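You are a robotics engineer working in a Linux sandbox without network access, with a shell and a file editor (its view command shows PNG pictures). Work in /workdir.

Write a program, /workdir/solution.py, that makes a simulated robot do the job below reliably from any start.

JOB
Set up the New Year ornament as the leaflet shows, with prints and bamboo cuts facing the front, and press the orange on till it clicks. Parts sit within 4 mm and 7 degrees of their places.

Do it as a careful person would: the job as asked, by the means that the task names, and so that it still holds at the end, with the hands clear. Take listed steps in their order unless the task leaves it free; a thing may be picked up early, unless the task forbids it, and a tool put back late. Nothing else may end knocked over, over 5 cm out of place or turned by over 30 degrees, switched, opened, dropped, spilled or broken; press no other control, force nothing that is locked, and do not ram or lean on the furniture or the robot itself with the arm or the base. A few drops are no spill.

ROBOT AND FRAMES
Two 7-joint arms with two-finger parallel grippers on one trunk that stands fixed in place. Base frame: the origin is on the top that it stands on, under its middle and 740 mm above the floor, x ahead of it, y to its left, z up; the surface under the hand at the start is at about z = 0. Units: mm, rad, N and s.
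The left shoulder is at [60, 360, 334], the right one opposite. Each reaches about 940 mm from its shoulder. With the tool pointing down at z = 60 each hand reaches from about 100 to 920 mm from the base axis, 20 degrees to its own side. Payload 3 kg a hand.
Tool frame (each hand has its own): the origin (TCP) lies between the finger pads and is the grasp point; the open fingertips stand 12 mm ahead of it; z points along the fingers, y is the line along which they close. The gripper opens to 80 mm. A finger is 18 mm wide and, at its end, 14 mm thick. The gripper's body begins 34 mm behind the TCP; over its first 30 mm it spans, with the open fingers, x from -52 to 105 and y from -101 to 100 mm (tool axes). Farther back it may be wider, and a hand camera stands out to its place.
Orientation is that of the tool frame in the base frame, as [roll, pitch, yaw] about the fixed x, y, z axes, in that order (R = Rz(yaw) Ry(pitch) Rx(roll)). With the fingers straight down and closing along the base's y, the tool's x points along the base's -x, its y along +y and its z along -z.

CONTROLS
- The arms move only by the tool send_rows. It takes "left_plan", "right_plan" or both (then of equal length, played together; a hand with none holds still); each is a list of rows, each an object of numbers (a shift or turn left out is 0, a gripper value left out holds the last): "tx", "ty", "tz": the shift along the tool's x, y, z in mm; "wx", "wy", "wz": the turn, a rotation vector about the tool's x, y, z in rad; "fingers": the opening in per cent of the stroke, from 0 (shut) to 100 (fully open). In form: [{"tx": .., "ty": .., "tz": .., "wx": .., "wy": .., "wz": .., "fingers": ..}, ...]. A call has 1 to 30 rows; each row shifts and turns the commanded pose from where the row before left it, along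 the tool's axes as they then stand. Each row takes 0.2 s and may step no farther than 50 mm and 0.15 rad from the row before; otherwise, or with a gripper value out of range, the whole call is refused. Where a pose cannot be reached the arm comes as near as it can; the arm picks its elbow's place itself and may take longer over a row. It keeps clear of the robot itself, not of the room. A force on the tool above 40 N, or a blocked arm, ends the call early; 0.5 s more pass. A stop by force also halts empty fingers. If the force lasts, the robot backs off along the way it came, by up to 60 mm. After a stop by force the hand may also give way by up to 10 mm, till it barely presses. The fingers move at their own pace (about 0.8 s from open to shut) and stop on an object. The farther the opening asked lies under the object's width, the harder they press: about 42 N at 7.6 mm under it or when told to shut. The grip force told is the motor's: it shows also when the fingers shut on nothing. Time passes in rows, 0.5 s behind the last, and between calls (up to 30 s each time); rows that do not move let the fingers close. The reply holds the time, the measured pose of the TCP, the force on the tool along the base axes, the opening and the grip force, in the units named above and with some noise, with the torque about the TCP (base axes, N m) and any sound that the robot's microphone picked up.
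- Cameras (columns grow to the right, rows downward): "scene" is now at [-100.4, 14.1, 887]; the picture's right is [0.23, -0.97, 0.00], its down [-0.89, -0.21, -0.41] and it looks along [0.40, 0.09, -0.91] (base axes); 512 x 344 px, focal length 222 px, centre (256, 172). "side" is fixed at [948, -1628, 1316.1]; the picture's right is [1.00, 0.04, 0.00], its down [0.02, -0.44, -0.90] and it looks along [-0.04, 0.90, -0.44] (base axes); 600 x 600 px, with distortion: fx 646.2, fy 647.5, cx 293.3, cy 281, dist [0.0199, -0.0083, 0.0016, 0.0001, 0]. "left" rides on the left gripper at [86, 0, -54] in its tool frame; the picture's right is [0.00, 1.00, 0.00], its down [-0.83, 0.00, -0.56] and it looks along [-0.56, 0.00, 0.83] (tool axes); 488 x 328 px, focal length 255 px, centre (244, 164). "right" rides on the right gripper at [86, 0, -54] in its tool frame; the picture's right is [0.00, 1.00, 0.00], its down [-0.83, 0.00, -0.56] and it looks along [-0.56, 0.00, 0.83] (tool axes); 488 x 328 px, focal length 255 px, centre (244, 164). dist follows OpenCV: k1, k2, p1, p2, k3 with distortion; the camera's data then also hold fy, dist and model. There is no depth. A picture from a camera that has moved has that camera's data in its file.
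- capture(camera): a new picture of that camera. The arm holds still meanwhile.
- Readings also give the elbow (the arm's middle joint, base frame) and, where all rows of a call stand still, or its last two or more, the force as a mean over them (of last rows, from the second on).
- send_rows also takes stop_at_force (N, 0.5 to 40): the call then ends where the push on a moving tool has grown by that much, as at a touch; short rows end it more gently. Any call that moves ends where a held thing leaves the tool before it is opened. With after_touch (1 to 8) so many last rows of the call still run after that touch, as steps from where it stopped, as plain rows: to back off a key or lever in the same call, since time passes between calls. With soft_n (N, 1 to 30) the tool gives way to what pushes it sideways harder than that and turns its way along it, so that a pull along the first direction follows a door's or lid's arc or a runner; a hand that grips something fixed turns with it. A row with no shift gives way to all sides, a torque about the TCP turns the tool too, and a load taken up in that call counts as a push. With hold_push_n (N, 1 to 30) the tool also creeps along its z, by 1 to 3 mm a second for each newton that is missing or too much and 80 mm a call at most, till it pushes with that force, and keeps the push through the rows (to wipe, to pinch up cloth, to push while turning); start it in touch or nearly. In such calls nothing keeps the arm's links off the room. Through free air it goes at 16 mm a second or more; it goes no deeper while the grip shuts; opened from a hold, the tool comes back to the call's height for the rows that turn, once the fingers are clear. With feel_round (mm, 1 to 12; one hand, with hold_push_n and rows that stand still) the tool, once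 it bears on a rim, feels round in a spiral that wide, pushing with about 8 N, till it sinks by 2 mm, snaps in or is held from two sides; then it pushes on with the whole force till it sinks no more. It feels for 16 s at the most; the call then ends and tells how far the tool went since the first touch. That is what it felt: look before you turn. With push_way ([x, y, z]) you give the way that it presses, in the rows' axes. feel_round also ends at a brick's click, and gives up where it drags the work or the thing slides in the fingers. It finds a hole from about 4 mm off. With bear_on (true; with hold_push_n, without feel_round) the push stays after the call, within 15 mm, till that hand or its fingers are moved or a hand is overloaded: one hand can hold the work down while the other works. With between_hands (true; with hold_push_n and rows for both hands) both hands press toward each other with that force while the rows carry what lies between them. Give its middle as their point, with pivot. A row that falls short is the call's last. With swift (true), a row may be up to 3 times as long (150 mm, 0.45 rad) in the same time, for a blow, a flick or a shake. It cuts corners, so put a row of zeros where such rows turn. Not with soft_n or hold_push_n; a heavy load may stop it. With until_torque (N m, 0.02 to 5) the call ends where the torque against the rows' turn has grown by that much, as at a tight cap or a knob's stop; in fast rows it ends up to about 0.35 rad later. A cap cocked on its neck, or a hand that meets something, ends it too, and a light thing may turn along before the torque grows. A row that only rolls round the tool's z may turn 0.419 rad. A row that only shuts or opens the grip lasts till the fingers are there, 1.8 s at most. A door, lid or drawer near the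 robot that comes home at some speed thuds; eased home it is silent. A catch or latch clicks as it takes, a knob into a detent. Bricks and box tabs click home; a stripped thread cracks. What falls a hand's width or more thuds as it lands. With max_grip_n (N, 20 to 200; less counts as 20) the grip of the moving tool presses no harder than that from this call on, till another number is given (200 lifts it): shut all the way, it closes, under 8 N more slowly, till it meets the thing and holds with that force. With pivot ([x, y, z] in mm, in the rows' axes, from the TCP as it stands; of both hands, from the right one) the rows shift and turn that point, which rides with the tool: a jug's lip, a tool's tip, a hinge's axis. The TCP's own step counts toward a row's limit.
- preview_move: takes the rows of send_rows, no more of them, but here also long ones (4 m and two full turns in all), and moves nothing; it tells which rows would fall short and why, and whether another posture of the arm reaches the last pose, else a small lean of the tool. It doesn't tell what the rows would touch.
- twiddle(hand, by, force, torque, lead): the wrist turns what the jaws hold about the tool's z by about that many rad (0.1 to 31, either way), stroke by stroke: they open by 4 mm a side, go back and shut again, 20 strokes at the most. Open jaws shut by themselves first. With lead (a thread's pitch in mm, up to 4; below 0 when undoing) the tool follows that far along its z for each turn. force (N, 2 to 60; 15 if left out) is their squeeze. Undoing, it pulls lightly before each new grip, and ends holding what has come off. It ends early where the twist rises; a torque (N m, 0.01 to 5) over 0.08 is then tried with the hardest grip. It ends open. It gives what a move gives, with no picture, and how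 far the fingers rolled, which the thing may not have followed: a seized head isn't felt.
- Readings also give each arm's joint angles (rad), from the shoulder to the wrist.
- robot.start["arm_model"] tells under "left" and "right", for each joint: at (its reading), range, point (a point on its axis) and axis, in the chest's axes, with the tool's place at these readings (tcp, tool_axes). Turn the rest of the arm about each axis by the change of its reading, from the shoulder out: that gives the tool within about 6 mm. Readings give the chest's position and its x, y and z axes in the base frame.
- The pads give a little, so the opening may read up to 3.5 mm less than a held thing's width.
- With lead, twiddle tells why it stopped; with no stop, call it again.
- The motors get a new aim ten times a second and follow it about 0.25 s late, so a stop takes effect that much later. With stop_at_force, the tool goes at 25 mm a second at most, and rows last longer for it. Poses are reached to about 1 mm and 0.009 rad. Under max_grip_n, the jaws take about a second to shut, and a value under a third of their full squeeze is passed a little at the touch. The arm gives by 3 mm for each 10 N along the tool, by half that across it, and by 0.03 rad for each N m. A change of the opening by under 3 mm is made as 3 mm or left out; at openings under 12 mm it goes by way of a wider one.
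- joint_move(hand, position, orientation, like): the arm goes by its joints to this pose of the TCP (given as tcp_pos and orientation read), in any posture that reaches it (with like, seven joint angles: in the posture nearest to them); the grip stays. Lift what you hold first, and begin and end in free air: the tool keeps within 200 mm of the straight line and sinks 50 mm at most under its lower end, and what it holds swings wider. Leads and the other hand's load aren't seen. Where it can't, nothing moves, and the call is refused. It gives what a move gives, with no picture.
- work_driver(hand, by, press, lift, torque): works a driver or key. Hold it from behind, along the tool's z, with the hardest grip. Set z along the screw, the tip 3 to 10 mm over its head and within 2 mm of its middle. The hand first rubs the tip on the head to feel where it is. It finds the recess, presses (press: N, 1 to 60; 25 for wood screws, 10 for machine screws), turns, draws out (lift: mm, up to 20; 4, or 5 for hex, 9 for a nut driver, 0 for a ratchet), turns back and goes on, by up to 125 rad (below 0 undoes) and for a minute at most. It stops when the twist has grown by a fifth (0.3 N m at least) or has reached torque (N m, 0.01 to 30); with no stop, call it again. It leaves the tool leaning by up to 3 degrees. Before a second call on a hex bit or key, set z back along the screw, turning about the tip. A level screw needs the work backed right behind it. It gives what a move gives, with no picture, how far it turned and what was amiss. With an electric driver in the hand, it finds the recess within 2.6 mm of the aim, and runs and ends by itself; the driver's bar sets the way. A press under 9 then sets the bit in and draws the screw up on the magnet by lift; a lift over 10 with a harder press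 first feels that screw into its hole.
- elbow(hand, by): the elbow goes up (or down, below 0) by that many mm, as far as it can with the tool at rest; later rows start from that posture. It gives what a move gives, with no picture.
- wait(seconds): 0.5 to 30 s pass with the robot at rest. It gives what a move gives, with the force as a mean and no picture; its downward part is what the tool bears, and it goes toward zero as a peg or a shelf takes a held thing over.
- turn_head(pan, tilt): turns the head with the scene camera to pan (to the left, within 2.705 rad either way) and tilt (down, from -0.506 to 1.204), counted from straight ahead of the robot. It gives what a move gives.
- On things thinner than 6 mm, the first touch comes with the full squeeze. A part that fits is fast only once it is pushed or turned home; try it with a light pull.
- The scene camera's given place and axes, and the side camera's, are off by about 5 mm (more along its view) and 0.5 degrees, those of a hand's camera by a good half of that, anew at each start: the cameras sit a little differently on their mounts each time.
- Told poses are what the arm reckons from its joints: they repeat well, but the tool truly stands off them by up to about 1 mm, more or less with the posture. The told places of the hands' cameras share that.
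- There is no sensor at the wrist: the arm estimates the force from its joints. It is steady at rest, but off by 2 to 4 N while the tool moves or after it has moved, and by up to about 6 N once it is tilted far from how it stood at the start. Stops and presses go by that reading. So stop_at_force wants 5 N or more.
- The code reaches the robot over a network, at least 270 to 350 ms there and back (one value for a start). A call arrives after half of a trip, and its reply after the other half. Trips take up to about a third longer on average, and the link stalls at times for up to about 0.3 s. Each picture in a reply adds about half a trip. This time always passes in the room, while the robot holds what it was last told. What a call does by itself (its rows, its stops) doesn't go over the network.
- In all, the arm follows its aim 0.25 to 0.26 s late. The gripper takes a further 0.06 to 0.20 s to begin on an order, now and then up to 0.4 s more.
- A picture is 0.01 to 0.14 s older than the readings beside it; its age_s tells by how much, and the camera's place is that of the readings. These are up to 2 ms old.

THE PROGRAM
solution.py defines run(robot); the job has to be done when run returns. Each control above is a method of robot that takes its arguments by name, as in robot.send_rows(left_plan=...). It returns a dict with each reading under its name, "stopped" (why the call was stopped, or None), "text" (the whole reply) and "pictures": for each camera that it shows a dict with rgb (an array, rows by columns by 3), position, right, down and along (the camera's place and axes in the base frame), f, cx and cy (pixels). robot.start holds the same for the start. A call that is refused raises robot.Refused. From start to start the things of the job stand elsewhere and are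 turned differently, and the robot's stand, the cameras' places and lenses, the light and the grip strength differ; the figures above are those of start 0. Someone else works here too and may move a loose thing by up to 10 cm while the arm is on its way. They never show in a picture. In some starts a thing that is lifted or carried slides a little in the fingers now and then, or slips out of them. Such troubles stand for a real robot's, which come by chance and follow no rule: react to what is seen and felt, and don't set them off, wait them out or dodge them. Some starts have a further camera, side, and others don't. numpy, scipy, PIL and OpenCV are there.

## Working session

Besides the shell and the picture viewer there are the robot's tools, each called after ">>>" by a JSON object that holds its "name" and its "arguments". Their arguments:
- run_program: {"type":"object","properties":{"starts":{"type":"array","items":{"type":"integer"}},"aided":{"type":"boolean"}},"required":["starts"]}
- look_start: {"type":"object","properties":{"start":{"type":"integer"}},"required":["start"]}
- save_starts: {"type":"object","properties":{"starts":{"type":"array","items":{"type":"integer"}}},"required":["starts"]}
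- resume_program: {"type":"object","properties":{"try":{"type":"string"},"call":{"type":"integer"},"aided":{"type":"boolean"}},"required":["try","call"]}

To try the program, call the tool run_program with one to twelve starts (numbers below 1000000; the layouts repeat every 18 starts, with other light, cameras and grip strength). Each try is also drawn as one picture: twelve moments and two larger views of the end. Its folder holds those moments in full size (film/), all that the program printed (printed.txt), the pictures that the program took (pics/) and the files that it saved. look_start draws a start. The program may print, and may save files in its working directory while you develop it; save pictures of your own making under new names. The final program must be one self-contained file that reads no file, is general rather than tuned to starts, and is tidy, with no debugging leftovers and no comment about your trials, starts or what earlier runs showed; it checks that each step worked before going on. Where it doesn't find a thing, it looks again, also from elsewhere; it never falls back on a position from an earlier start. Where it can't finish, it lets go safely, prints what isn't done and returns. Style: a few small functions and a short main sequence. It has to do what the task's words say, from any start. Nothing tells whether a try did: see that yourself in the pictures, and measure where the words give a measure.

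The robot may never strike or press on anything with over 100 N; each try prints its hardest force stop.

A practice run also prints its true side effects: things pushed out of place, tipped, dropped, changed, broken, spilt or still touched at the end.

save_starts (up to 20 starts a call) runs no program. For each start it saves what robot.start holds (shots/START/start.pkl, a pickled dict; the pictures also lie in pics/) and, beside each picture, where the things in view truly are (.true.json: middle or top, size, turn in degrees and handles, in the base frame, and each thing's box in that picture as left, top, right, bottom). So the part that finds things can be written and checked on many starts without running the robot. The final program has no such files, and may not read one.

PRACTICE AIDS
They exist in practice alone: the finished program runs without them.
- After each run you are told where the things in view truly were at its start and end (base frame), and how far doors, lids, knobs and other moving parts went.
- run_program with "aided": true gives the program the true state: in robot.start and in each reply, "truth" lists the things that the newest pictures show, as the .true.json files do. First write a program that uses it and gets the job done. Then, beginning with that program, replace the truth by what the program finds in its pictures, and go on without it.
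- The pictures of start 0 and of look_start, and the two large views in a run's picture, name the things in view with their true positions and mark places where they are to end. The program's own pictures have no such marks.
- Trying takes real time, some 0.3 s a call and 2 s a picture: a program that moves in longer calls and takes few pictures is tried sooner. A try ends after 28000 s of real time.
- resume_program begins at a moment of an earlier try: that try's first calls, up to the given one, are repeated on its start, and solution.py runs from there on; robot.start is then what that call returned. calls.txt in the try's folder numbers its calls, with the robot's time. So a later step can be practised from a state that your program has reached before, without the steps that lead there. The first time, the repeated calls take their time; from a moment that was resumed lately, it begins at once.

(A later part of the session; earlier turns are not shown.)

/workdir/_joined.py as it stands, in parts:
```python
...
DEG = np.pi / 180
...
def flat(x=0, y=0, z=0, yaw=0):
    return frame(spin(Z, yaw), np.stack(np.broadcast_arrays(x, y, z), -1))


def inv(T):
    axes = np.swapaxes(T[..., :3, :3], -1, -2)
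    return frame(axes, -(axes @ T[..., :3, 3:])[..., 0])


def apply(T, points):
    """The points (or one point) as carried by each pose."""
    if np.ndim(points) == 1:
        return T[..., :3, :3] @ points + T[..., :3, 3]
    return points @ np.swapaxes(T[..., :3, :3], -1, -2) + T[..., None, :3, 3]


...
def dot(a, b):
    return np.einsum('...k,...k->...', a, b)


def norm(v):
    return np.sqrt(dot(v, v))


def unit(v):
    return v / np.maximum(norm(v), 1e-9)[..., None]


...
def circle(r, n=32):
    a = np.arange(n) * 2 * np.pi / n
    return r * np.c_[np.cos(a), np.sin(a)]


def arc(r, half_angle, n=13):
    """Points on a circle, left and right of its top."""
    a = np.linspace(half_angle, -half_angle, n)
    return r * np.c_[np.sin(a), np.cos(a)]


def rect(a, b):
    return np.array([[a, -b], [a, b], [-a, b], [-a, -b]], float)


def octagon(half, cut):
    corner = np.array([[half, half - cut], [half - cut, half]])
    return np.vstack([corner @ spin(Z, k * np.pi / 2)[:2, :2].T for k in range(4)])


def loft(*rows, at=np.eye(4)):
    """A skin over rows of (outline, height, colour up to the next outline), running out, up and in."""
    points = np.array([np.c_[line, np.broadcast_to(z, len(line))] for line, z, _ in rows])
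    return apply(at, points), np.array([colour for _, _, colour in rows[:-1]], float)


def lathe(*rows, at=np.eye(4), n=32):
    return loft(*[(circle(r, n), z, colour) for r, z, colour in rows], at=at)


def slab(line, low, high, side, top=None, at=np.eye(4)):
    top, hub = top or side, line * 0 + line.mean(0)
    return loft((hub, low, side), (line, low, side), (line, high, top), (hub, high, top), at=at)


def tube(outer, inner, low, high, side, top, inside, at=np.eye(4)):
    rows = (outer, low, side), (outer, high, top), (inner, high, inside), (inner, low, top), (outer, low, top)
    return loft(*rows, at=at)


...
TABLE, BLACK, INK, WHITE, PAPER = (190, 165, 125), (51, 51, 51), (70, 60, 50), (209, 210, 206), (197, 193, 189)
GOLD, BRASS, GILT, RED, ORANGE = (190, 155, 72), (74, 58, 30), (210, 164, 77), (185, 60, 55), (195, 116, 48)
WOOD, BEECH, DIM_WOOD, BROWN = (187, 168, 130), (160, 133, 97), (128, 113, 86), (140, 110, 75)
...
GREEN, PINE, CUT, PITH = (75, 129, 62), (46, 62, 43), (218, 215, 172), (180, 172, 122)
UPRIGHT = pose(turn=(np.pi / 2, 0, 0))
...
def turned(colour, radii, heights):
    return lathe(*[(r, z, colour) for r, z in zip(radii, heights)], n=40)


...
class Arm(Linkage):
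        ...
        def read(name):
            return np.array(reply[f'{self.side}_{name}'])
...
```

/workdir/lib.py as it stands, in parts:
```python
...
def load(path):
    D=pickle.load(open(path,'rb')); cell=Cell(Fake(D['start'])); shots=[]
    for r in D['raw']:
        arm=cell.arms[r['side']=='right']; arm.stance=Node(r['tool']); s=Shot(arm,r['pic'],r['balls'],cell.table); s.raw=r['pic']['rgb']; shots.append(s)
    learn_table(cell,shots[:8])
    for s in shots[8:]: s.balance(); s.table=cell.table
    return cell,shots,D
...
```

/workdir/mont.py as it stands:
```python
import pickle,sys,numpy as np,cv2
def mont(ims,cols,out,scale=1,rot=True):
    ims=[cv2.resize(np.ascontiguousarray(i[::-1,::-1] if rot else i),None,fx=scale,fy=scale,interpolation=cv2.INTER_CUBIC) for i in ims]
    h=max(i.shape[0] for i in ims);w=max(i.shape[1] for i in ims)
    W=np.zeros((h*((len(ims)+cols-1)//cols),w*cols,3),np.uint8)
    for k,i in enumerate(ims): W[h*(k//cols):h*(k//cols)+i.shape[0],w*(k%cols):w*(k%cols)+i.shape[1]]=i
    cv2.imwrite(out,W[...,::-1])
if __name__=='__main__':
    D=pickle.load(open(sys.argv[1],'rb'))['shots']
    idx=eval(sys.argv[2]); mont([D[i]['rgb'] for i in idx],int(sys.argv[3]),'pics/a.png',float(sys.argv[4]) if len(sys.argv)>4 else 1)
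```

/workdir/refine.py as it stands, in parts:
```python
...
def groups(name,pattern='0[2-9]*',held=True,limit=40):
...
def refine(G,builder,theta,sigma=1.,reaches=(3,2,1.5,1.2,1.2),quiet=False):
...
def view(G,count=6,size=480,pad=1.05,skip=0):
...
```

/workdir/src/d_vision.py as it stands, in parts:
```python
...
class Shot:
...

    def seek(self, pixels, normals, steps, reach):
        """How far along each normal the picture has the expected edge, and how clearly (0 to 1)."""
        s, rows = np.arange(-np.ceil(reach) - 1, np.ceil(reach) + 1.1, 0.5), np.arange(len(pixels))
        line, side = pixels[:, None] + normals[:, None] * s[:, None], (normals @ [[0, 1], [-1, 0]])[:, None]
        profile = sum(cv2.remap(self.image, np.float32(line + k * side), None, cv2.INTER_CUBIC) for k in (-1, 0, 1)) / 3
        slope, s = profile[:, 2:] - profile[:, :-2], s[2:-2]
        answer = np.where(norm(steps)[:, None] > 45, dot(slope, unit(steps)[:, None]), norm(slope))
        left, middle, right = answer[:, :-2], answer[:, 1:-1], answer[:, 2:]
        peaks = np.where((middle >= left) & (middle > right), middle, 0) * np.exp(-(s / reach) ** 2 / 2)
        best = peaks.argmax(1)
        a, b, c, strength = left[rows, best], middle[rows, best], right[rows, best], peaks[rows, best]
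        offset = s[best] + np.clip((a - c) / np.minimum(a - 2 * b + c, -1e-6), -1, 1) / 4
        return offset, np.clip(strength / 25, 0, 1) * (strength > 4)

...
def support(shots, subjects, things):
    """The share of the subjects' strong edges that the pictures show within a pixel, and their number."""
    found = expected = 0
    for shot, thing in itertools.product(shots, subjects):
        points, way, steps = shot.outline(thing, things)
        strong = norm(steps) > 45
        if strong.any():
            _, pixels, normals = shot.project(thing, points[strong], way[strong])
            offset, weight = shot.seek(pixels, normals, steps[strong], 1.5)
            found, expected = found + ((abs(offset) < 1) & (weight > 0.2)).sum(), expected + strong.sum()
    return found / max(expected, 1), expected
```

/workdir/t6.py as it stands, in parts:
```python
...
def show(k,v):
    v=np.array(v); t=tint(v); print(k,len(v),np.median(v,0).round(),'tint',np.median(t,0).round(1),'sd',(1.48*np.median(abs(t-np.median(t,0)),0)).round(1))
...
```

View /workdir/pics/show.png

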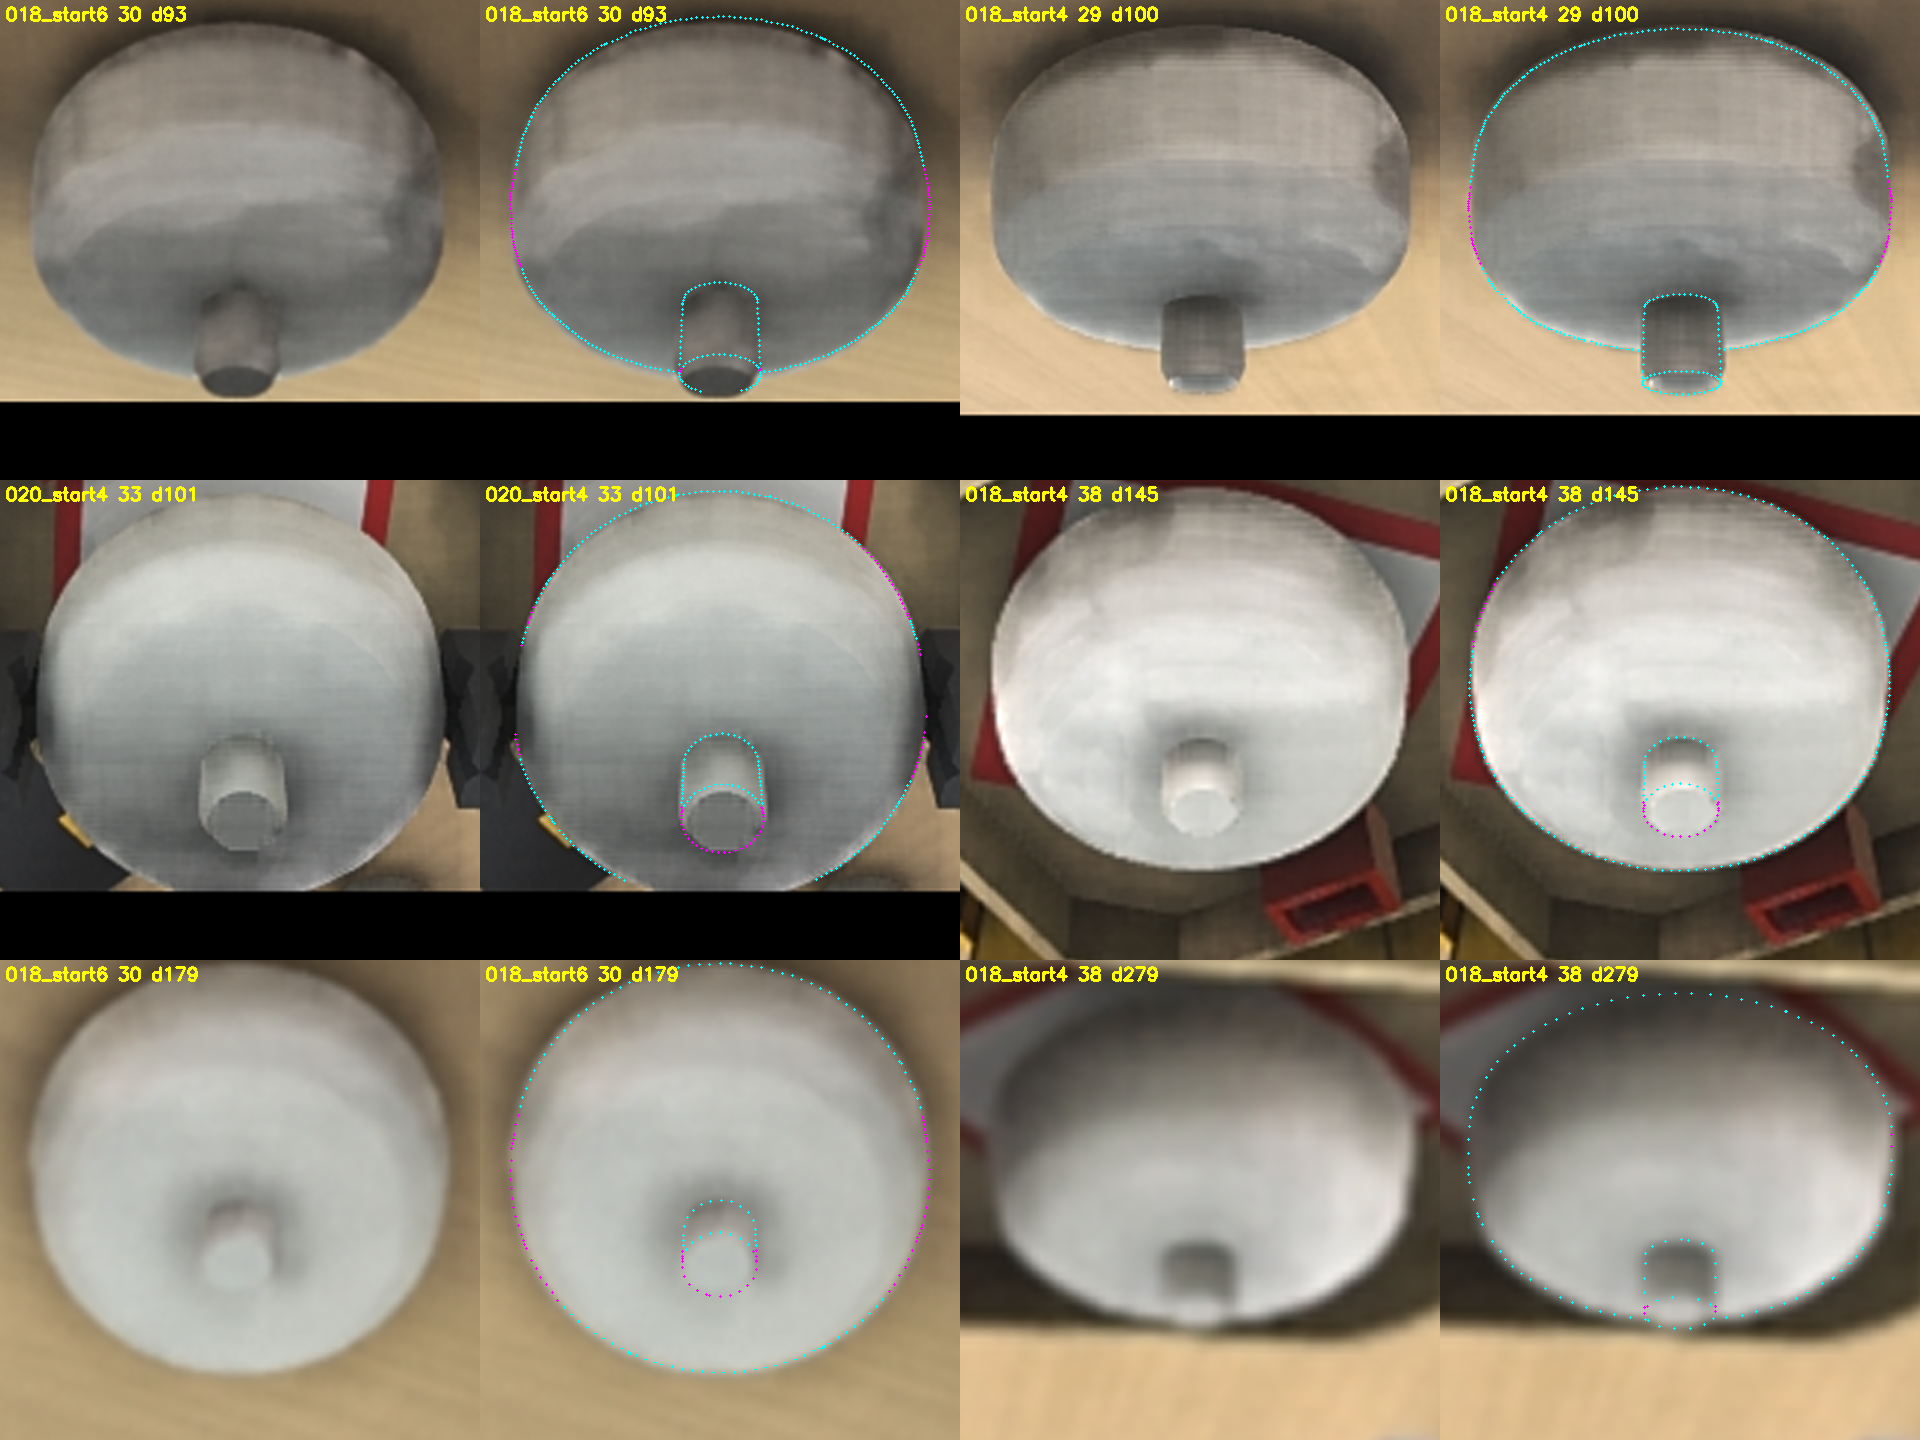

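```bash
cd /workdir && cat > r2.py <<'E'
from refine import *
def free(name,colour,pts,peg=None,pattern='0[12][089]*',hole=7,rounds=2):
    G=groups(name,pattern); pts=np.array(pts,float); th={}
    for k in range(rounds):
        t=np.gradient(pts,axis=0); N=unit(np.c_[t[:,1],-t[:,0]]); N[0]=(1,0); N[-1]=(0,1)
        def build(pr=0,ph=0,pt=0,pc=0,**d):
            P=pts+N*np.array([d[f'd{i}'] for i in range(len(pts))])[:,None]; top=P[-1,1]
            R,H=zip((hole,0),*P,*([(pr,top),(pr,ph-pc),(pt,ph),(0,ph)] if peg else [(0,top)]))
            return [turned(colour,R,H)]
        th=refine(G,build,{f'd{i}':0 for i in range(len(pts))}|(peg or {}),.5,reaches=(3,2,2,1.5,1.5,1.5))
        pts=pts+N*np.array([th[f'd{i}'] for i in range(len(pts))])[:,None]
        if peg: peg={k:th[k] for k in peg}
    print(pts.round(1).T.tolist(),peg); return G
if __name__=='__main__':
    G=free('large mochi',WHITE,[(22,0),(26.5,2.2),(29,6.5),(29,14.5),(27.5,19),(24,23),(18,25.3),(10,26)],dict(pr=5,ph=34,pt=3.7,pc=1.5))
    view(G,4); a=cv2.imread('pics/show.png')
    G=free('small mochi',WHITE,[(17.5,0),(21,1.9),(23,5.5),(23,12.3),(21.8,16),(19,19.5),(14.3,21.4),(8,22)],dict(pr=3.7,ph=29,pt=2.7,pc=1.2),hole=6)
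    view(G,2); b=cv2.imread('pics/show.png')
    G=free('orange',ORANGE,list(zip((7,11,14,15.5,15,13,9,3),(0,2.5,6,11,16,20,23,24.7))),hole=4)
    view(G,2); c=cv2.imread('pics/show.png')
    cv2.imwrite('pics/show.png',np.vstack([a,b,c]))
E
export OMP_NUM_THREADS=1 OPENBLAS_NUM_THREADS=1; time python r2.py
```

```text
within 1px 0.78, 0.5px 0.68 9 groups; d0=0.00(0.50) d1=0.69(0.11) d2=-0.07(0.05) d3=-1.03(0.06) d4=-0.68(0.05) d5=-0.55(0.07) d6=-0.18(0.10) d7=-0.43(0.12) pr=4.99(0.05) ph=33.62(0.10) pt=4.03(0.05) pc=1.62(0.22)
within 1px 0.83, 0.5px 0.71 9 groups; d0=0.00(0.50) d1=0.27(0.09) d2=-0.01(0.05) d3=-0.04(0.06) d4=-0.04(0.05) d5=-0.13(0.07) d6=-0.10(0.10) d7=-0.16(0.11) pr=4.97(0.04) ph=33.44(0.10) pt=4.10(0.05) pc=1.51(0.24)
[[22.0, 27.2, 28.9, 27.9, 26.9, 23.6, 17.9, 10.0], [0.0, 1.5, 6.5, 14.4, 18.6, 22.4, 25.0, 25.4]] {'pr': np.float64(4.97290637826459), 'ph': np.float64(33.438394683634144), 'pt': np.float64(4.104228656620007), 'pc': np.float64(1.5127523990616065)}
within 1px 0.77, 0.5px 0.65 4 groups; d0=0.00(0.50) d1=0.60(0.17) d2=0.15(0.23) d3=-0.87(0.12) d4=-0.58(0.09) d5=-0.57(0.14) d6=0.20(0.18) d7=-0.28(0.22) pr=3.52(0.07) ph=29.56(0.22) pt=2.50(0.13) pc=1.22(0.29)
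within 1px 0.77, 0.5px 0.67 4 groups; d0=0.00(0.50) d1=0.25(0.17) d2=0.01(0.24) d3=-0.07(0.12) d4=-0.04(0.09) d5=-0.12(0.13) d6=-0.12(0.18) d7=-0.18(0.22) pr=3.50(0.07) ph=29.63(0.22) pt=2.52(0.12) pc=1.40(0.31)
[[17.5, 21.6, 23.2, 22.1, 21.3, 18.6, 14.3, 8.0], [0.0, 1.3, 5.5, 12.2, 15.7, 19.0, 21.5, 21.5]] {'pr': np.float64(3.5024756000361625), 'ph': np.float64(29.6253753220119), 'pt': np.float64(2.521186939621292), 'pc': np.float64(1.3998082392484006)}
within 1px 0.92, 0.5px 0.74 4 groups; d0=0.07(0.49) d1=-0.25(0.17) d2=-0.46(0.12) d3=-0.37(0.09) d4=-0.55(0.09) d5=-0.78(0.12) d6=-0.57(0.15) d7=0.00(0.50)
within 1px 0.92, 0.5px 0.75 4 groups; d0=0.08(0.49) d1=0.01(0.17) d2=0.00(0.12) d3=-0.02(0.09) d4=-0.05(0.09) d5=-0.05(0.12) d6=-0.07(0.15) d7=0.00(0.50)
[[7.1, 10.8, 13.6, 15.1, 14.4, 12.4, 8.7, 3.0], [0.0, 2.7, 6.2, 11.0, 15.8, 19.5, 22.4, 24.7]] None
real	0m5.367s
user	0m4.954s
sys	0m0.223s
```

View /workdir/pics/show.png

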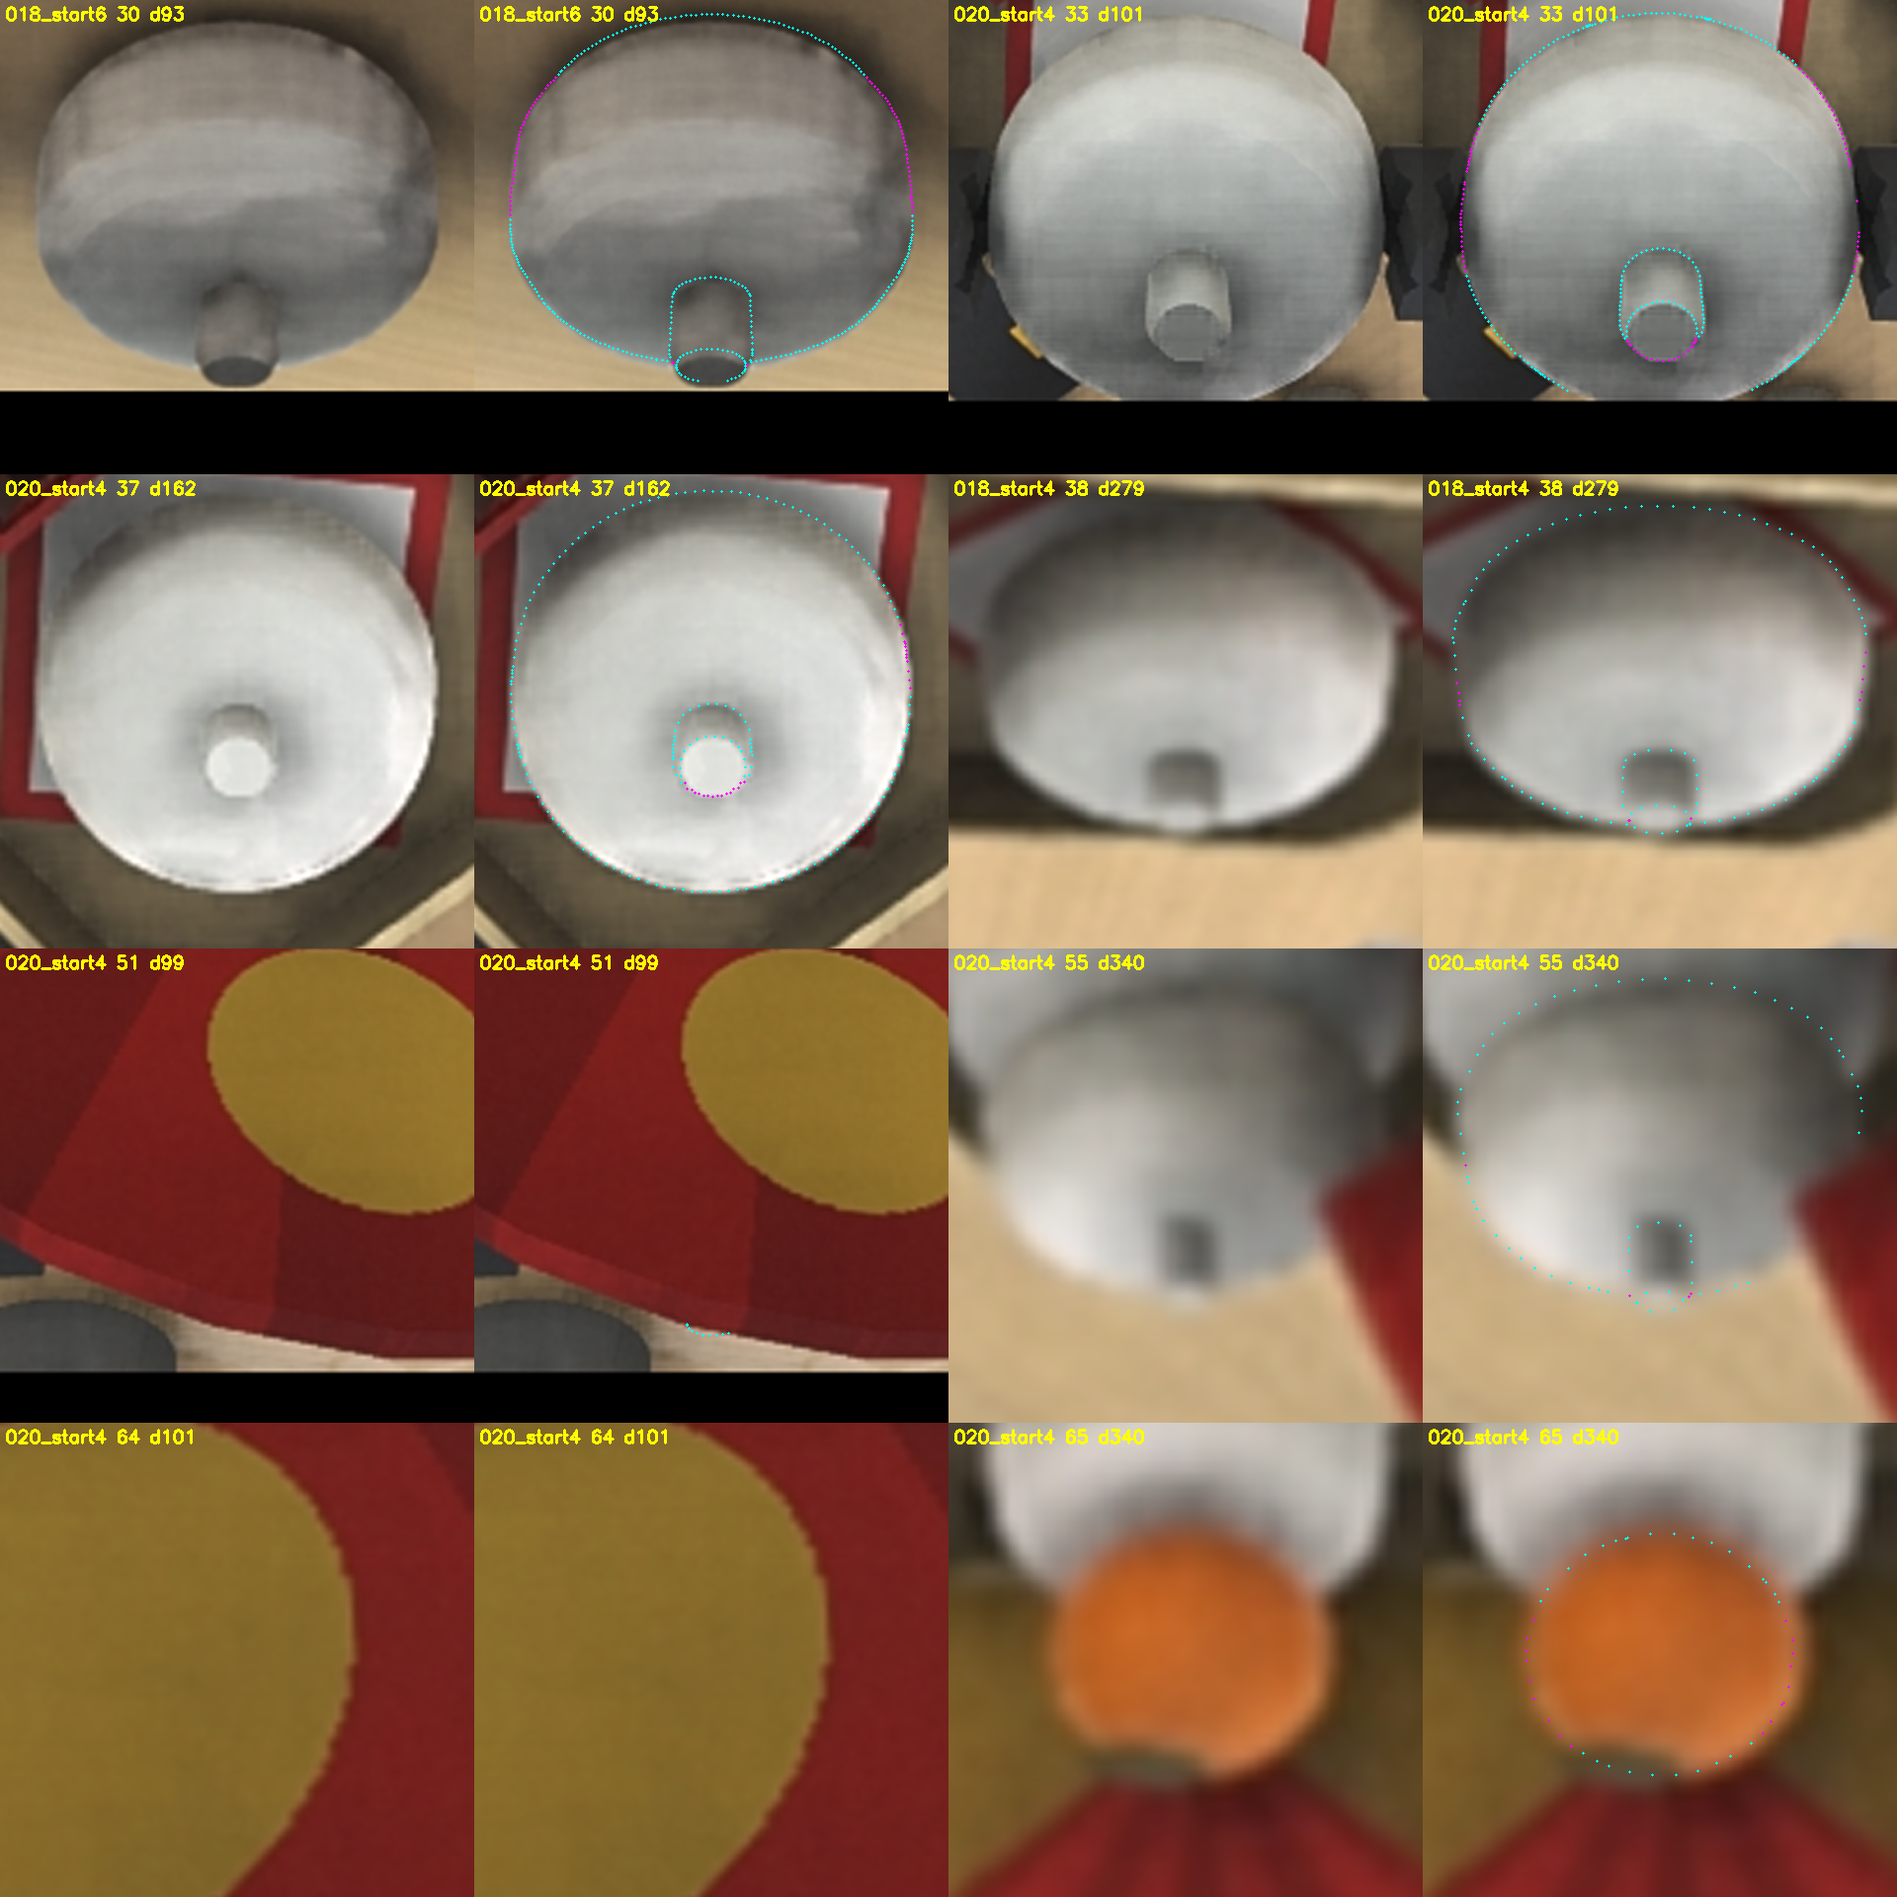

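```bash
cd /workdir && python - <<'E'
import re
p='src/d_vision.py'; s=open(p).read()
s=s.replace('''    def seek(self, pixels, normals, steps, reach):
        """How far along each normal the picture has the expected edge, and how clearly (0 to 1)."""''','''    def seek(self, pixels, normals, steps, reach, lenience=0.45):
        """How far along each normal the picture has an edge, and how clearly (0 to 1).

        An edge with other colours than expected, as beside a shadow, counts by the share `lenience`."""''')
s=s.replace('''        answer = np.where(norm(steps)[:, None] > 45, dot(slope, unit(steps)[:, None]), norm(slope))
''','''        expected = np.maximum(dot(slope, unit(steps)[:, None]), lenience * norm(slope))
        answer = np.where(norm(steps)[:, None] > 45, expected, norm(slope))
''')
s=s.replace("shot.seek(pixels, normals, steps[strong], 1.5)","shot.seek(pixels, normals, steps[strong], 1.5, lenience=0)")
open(p,'w').write(s)
E
export OMP_NUM_THREADS=1 OPENBLAS_NUM_THREADS=1; python r2.py | cut -c1-260; cat > r3.py <<'E'
from refine import *
G=groups('foot','0[12][089]*',limit=10)
def foot(a,c,ai,ci,h): return [tube(octagon(a,c),octagon(ai,ci),0,h,WOOD,WOOD,DIM_WOOD)]
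refine(G,foot,dict(a=27,c=7.6,ai=24,ci=6,h=44)); view(G,4); a=cv2.imread('pics/show.png')
G=groups('tray','0[12][089]*',limit=10)
def tray(a,c,ai,ci,z0,z1,zf,p1,p2,pr,ph,py,sa,sb,si,sj,sh,sy):
    return [loft((octagon(0, 0), z0, WOOD), (octagon(a, c), z0, WOOD), (octagon(a, c), z1, WOOD),
         (octagon(ai, ci), z1, DIM_WOOD), (octagon(ai, ci), zf, BEECH), (octagon(0, 0), zf, BEECH)),
    slab(octagon(22.8, 5), 0, z0, DIM_WOOD), lathe((p1, zf+.3, RED), (p2, zf+.3, WHITE), (0, zf+.3, WHITE), n=4),
    slab(circle(pr, 16), zf, ph, WOOD, at=flat(0, py)),
    tube(rect(sa, sb), rect(si, sj), zf, sh, (135, 50, 45), RED, (110, 35, 35), flat(0, sy))]
refine(G,tray,dict(a=50,c=16,ai=47,ci=14.2,z0=8,z1=25,zf=11,p1=45,p2=38,pr=6,ph=21.5,py=-5,sa=9.5,sb=5.5,si=7.35,sj=3.45,sh=29,sy=38)); view(G,4); b=cv2.imread('pics/show.png')
cv2.imwrite('pics/show.png',np.vstack([a,b]))
E
python r3.py
```

```text
within 1px 0.96, 0.5px 0.84 9 groups; d0=0.00(0.50) d1=0.46(0.08) d2=-0.06(0.05) d3=-0.94(0.05) d4=-0.72(0.04) d5=-0.64(0.06) d6=-0.20(0.09) d7=-0.45(0.10) pr=5.02(0.03) ph=33.61(0.08) pt=4.01(0.04) pc=1.62(0.15)
within 1px 0.95, 0.5px 0.85 9 groups; d0=0.00(0.50) d1=0.16(0.08) d2=0.06(0.05) d3=-0.11(0.06) d4=-0.05(0.04) d5=-0.14(0.06) d6=-0.15(0.09) d7=-0.17(0.10) pr=5.03(0.03) ph=33.45(0.08) pt=4.01(0.04) pc=1.63(0.15)
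[[22.0, 26.9, 29.0, 27.9, 26.8, 23.6, 17.9, 10.0], [0.0, 1.7, 6.5, 14.4, 18.6, 22.4, 25.0, 25.4]] {'pr': np.float64(5.026380400377421), 'ph': np.float64(33.44909101210447), 'pt': np.float64(4.014196643741301), 'pc': np.float64(1.62940579143645)}
within 1px 0.94, 0.5px 0.84 4 groups; d0=0.08(0.49) d1=-0.20(0.15) d2=-0.29(0.10) d3=-0.77(0.12) d4=-0.67(0.09) d5=-0.85(0.12) d6=-0.13(0.16) d7=-0.61(0.20) pr=3.54(0.07) ph=29.25(0.16) pt=2.43(0.08) pc=1.35(0.26)
within 1px 0.95, 0.5px 0.85 4 groups; d0=0.06(0.48) d1=0.15(0.14) d2=0.08(0.09) d3=-0.12(0.12) d4=-0.09(0.09) d5=-0.18(0.12) d6=-0.19(0.16) d7=-0.26(0.20) pr=3.52(0.07) ph=29.04(0.16) pt=2.43(0.08) pc=1.40(0.28)
[[17.6, 21.0, 22.8, 22.1, 21.1, 18.4, 14.2, 8.0], [0.0, 1.9, 5.5, 12.2, 15.6, 18.7, 21.1, 21.1]] {'pr': np.float64(3.5243135659097002), 'ph': np.float64(29.044032849811643), 'pt': np.float64(2.430021585035537), 'pc': np.float64(1.4008101975571847)}
within 1px 0.93, 0.5px 0.76 4 groups; d0=0.06(0.49) d1=-0.20(0.17) d2=-0.43(0.12) d3=-0.34(0.09) d4=-0.54(0.09) d5=-0.78(0.12) d6=-0.57(0.15) d7=0.00(0.50)
within 1px 0.92, 0.5px 0.75 4 groups; d0=0.06(0.49) d1=0.06(0.17) d2=0.04(0.12) d3=-0.03(0.09) d4=-0.07(0.09) d5=-0.09(0.12) d6=-0.12(0.15) d7=0.00(0.50)
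[[7.1, 10.9, 13.7, 15.1, 14.4, 12.3, 8.7, 3.0], [0.0, 2.6, 6.2, 11.0, 15.8, 19.4, 22.4, 24.7]] None
within 1px 0.96, 0.5px 0.89 31 groups; a=27.08(0.02) c=7.70(0.02) ai=24.45(0.02) ci=6.21(0.03) h=44.17(0.03)
within 1px 0.98, 0.5px 0.94 13 groups; a=50.05(0.05) c=16.01(0.03) ai=46.98(0.04) ci=14.23(0.03) z0=7.46(0.14) z1=25.02(0.12) zf=10.92(0.13) p1=45.03(0.05) p2=37.99(0.04) pr=5.97(0.03) ph=21.70(0.14) py=-4.89(0.04) sa=9.55(0.04) sb=5.45(0.05) si=7.46(0.08) sj=3.44(0.06) sh=28.96(0.13) sy=38.18(0.07)
```

View /workdir/pics/show.png

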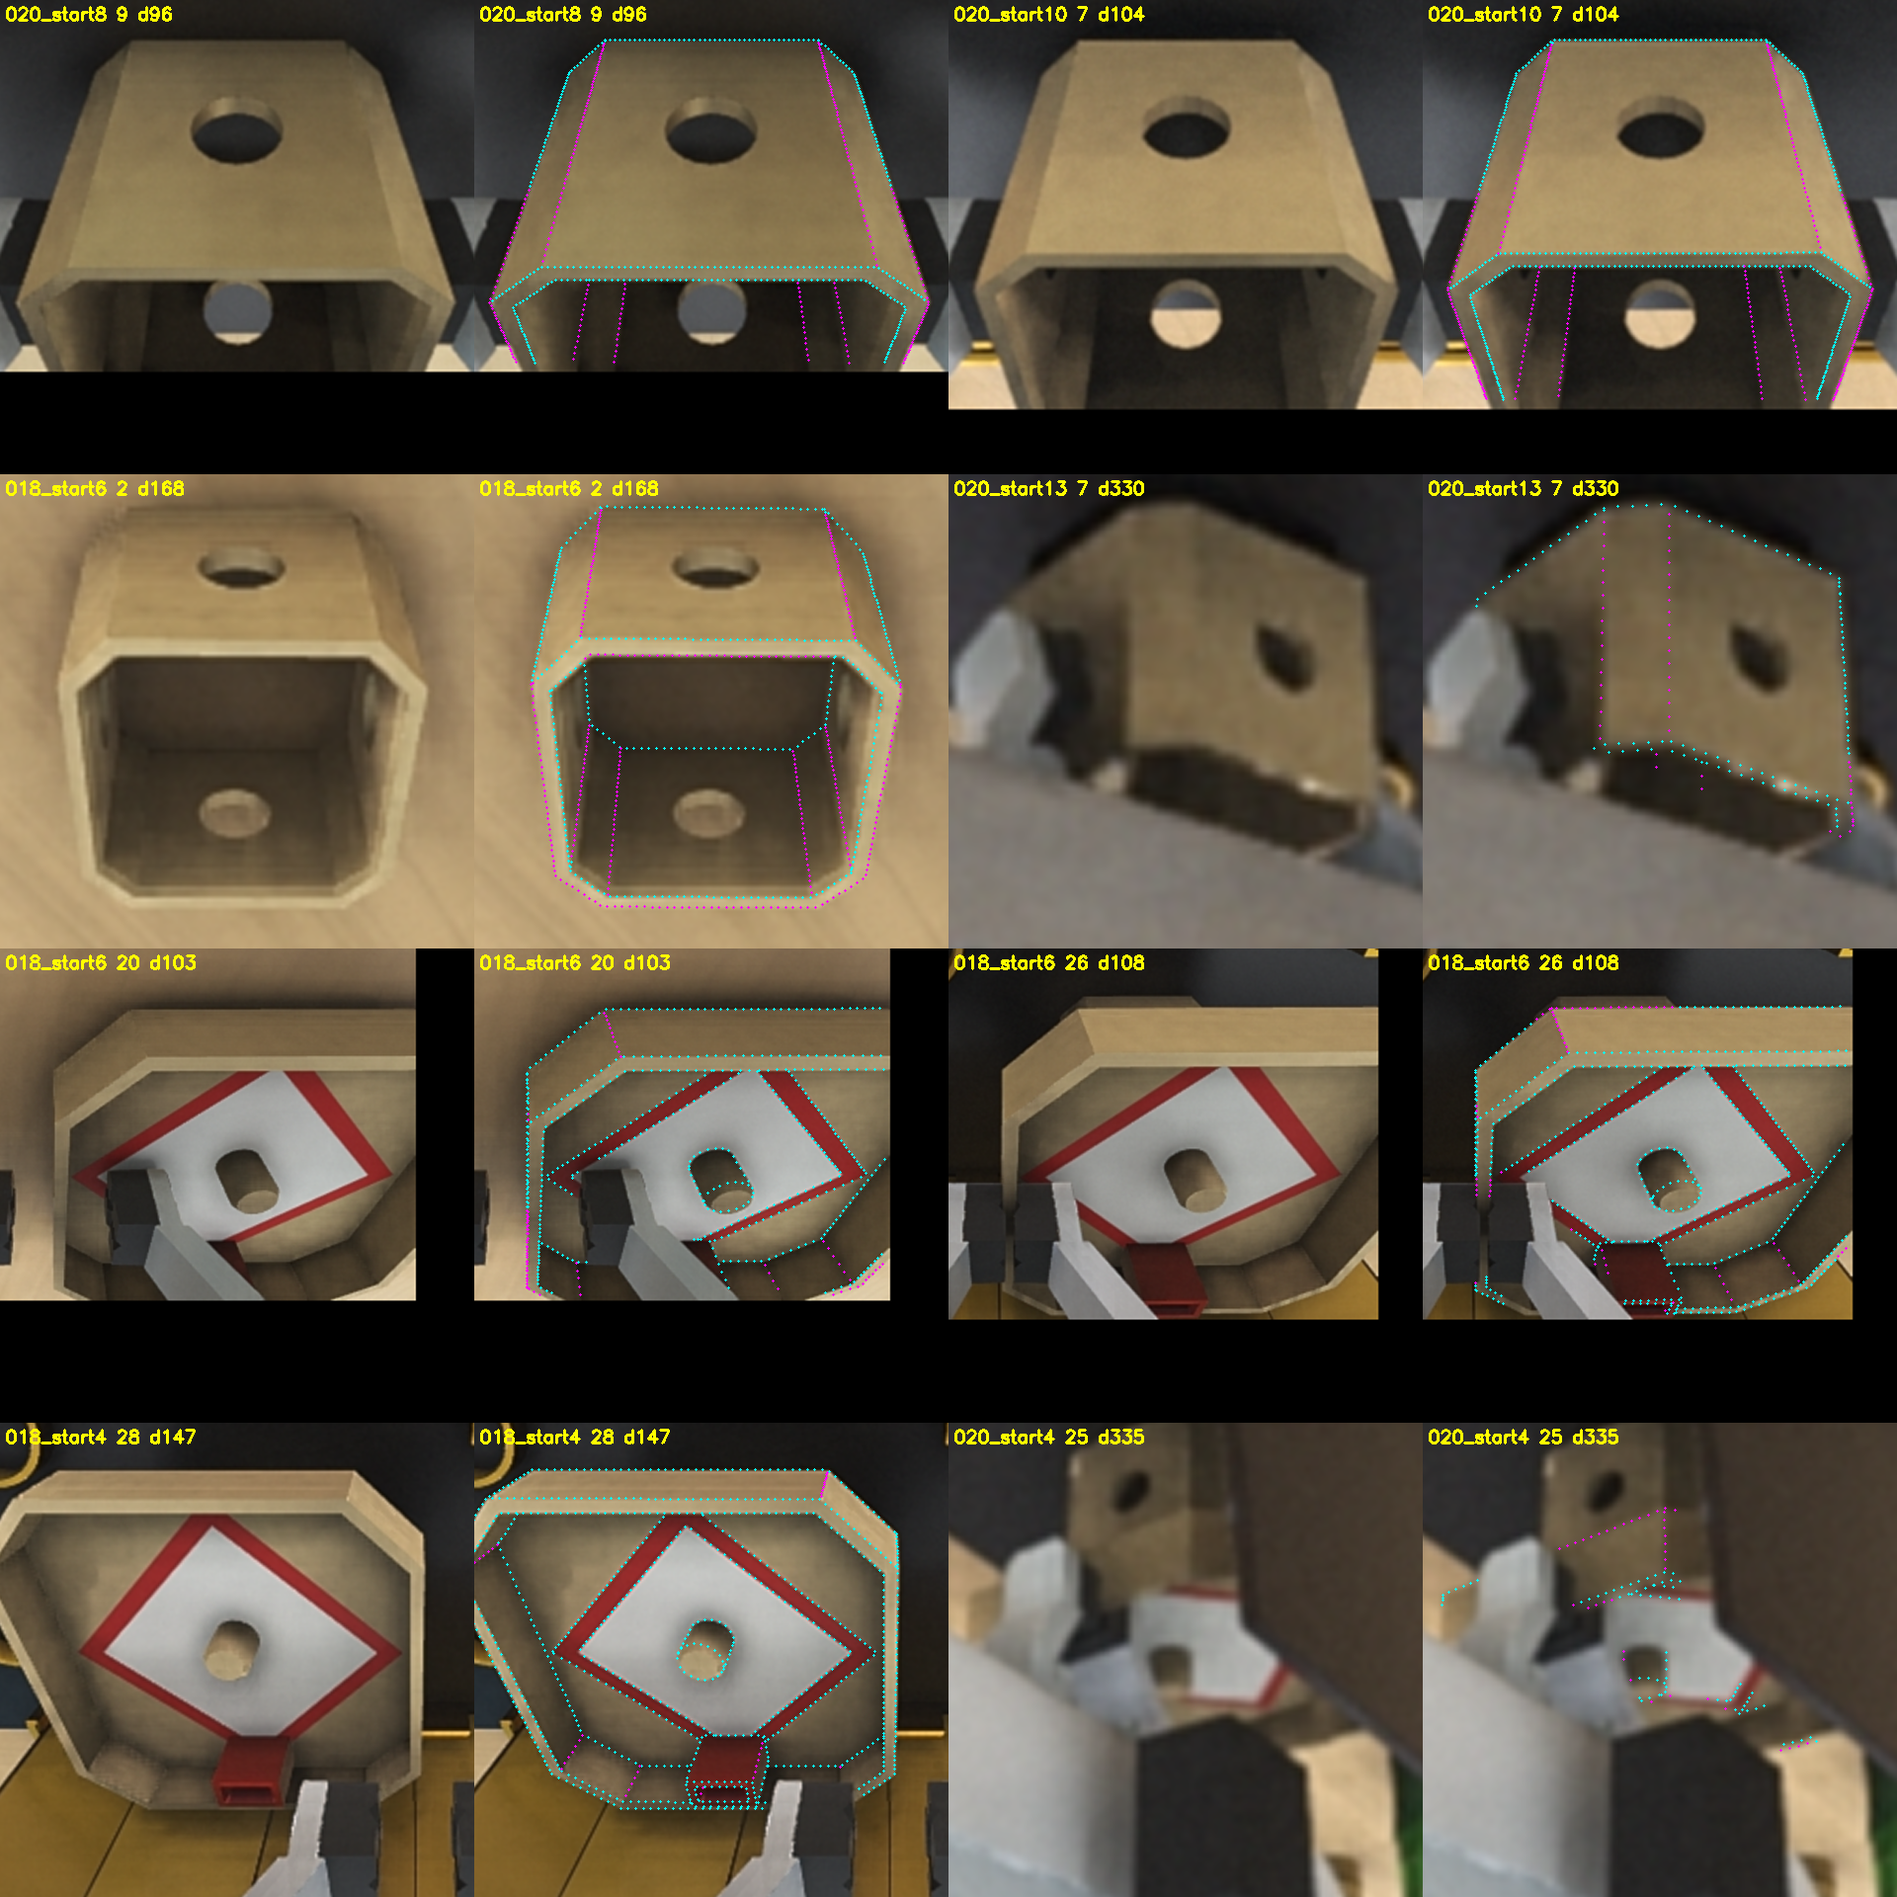

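```bash
cd /workdir && tail -5 runs/020_start10/calls.txt | cut -c1-420; grep -n -i "refus" runs/020_start4/calls.txt runs/019_*/calls.txt | cut -c1-420; head -30 runs/020_start10/log.txt | grep tray | cut -c1-150
```

```text
239 470.7 s wait
240 471.1 s capture
241 473.4 s send_rows
242 475.1 s send_rows
243 476.6 s send_rows
  1 c114 t297 survey tray [190.9 521.3  -0. ] 166 err [-0.1  0.3 -0.5] yaw -0 tilt 0/0
```

```bash
cd /workdir && cat > t30.py <<'E'
from lib import *
for run in sorted(glob.glob('/workdir/runs/'+sys.argv[1])):
    last={}
    for f in sorted(glob.glob(run+'/s*.pkl')):
        D=pickle.load(open(f,'rb')); b=[u for u in D['truth'] if u['name']=='lacquer board'][0]; B=flat(*b['centre'][:2],0,b['yaw']*DEG)
        for u in D['truth']:
            if u['name'] in('gold screen','red fan','greeting plaque'):
                c=apply(inv(B),np.array(u['centre']))
                if abs(c[0])<100 and abs(c[1])<90:
                    v=(tuple(c.round(1)),u['tilt'])
                    if last.get(u['name'])!=v: print(os.path.basename(run),f[-8:-4],u['name'],c.round(1),u['tilt'],u['foot_top_z'])
                    last[u['name']]=v
E
export OMP_NUM_THREADS=1 OPENBLAS_NUM_THREADS=1; python t30.py '018*'; python t30.py '020_start[14]*' | grep -v start13
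```

```text
018_start4 s015 gold screen [ -0.3  70.1 116. ] 0 [53.0, 178.0]
018_start4 s016 gold screen [ 0.6 69.1 98. ] 1 [35.0, 161.0]
018_start4 s018 gold screen [ 0.7 70.1 77. ] 1 [14.0, 140.0]
018_start4 s019 gold screen [ 1.6 69.  77. ] 0 [14.0, 139.0]
018_start6 s015 gold screen [ -1.1  70.2 115. ] 0 [53.0, 178.0]
018_start6 s016 gold screen [-0.1 70.2 98. ] 0 [35.0, 161.0]
018_start6 s018 gold screen [ 0.9 70.1 77. ] 0 [14.0, 140.0]
020_start1 s015 gold screen [  1.1  70.  116. ] 0 [53.0, 178.0]
020_start1 s016 gold screen [ 0.1 69.9 98. ] 0 [36.0, 161.0]
020_start1 s018 gold screen [ 0.1 69.9 77. ] 0 [14.0, 139.0]
020_start1 s019 gold screen [-0.4 72.8 77. ] 3 [14.0, 139.0]
020_start10 s015 gold screen [  0.9  71.2 115. ] 0 [53.0, 178.0]
020_start10 s016 gold screen [ 0.3 69.9 98. ] 1 [35.0, 161.0]
020_start10 s017 gold screen [-0.4 68.6 98. ] 1 [35.0, 161.0]
020_start10 s019 gold screen [-0.7 69.6 95. ] 1 [32.0, 157.0]
020_start10 s020 gold screen [  0.3  69.9 114. ] 1 [51.0, 177.0]
020_start10 s021 gold screen [ 0.3 69.9 98. ] 1 [36.0, 161.0]
020_start10 s025 gold screen [-0.1 70.8 77. ] 0 [14.0, 140.0]
020_start10 s026 gold screen [ 0.3 69.9 77. ] 0 [14.0, 139.0]
020_start4 s015 gold screen [ -0.3  70.1 115. ] 0 [53.0, 178.0]
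020_start4 s016 gold screen [ 0.6 69.1 98. ] 1 [35.0, 161.0]
020_start4 s018 gold screen [-0.4 69.1 77. ] 0 [14.0, 139.0]
020_start4 s019 gold screen [-0.2 73.1 77. ] 3 [14.0, 139.0]
020_start4 s042 red fan [ -0.1  37.1 152. ] 0 [99.0, 205.0]
020_start4 s043 red fan [ -0.   38.1 136. ] 0 [83.0, 189.0]
020_start4 s045 red fan [ -0.   38.1 115. ] 0 [62.0, 168.0]
020_start4 s054 red fan [  0.1  41.  115. ] 3 [62.0, 168.0]
020_start4 s064 red fan [  0.1  41.  115. ] 4 [62.0, 168.0]
020_start4 s065 red fan [ -0.9  41.1 115. ] 3 [62.0, 168.0]
```

```bash
cd /workdir && cat > r4.py <<'E'
from refine import *
G=groups('foot','0[12][089]*',limit=10)
def foot(r,z): return [tube(octagon(27,7.6),octagon(24.5,6.2),0,44,WOOD,WOOD,DIM_WOOD),slab(octagon(24.5, 6.2), 0, 0.2, (82, 68, 50)),*[slab(circle(r,16)+[0,z],26,27.1,INK,at=flat(yaw=k*np.pi/2)@UPRIGHT) for k in range(4)]]
refine(G,foot,dict(r=6.5,z=19),reaches=(5,4,3,2,1.5)); view(G,2); a=cv2.imread('pics/show.png')
G=groups('fan')
def fan(r,half,zc,z0,t,sa,st,sh,dr,dz):
    return [slab(np.vstack([[0, z0], arc(r, half * DEG) + [0, zc]]), -t, t, RED, at=UPRIGHT), slab(rect(sa, st), 0, sh, INK),slab(circle(dr, 16) + [0, dz], 1, t+.2, GILT, at=UPRIGHT)]
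refine(G,fan,dict(r=56,half=58,zc=50,z0=40,t=1.5,sa=5.9,st=2,sh=50,dr=11,dz=89)); view(G,2,skip=6); b=cv2.imread('pics/show.png')
G=groups('bamboo')
def bam(r,h,pr,pi,y0,x1,y1,z0,z1,z2,k):
    def pole(x,y,z):
        outer, inner = circle(pr, 16), circle(pi, 16)
        return loft((outer, h, GREEN), (outer, z + k * outer[:, 1], CUT), (inner, z + k * inner[:, 1], PITH),(inner * 0, z, PITH), at=flat(x, y))
    return [slab(circle(r),0,h,PINE),pole(0,y0,z0),pole(-x1,y1,z1),pole(x1,y1,z2)]
refine(G,bam,dict(r=11.5,h=27,pr=5.2,pi=3.3,y0=6,x1=5.3,y1=-3,z0=91.5,z1=73.5,z2=59.5,k=1.6)); view(G,4); c=cv2.imread('pics/show.png')
cv2.imwrite('pics/show.png',np.vstack([a,b,c]))
E
export OMP_NUM_THREADS=1 OPENBLAS_NUM_THREADS=1; python r4.py
```

```text
within 1px 0.95, 0.5px 0.88 31 groups; r=6.92(0.01) z=22.02(0.02)
within 1px 0.98, 0.5px 0.89 5 groups; r=56.09(0.36) half=57.97(0.48) zc=49.64(0.51) z0=39.73(0.38) t=1.47(0.01) sa=5.77(0.11) st=1.82(0.15) sh=49.71(0.38) dr=10.72(0.21) dz=88.52(0.36)
within 1px 0.97, 0.5px 0.91 10 groups; r=11.58(0.06) h=28.13(0.44) pr=5.29(0.02) pi=3.34(0.01) y0=5.62(0.09) x1=5.29(0.02) y1=-3.46(0.08) z0=91.96(0.22) z1=73.93(0.25) z2=59.71(0.30) k=1.57(0.02)
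```

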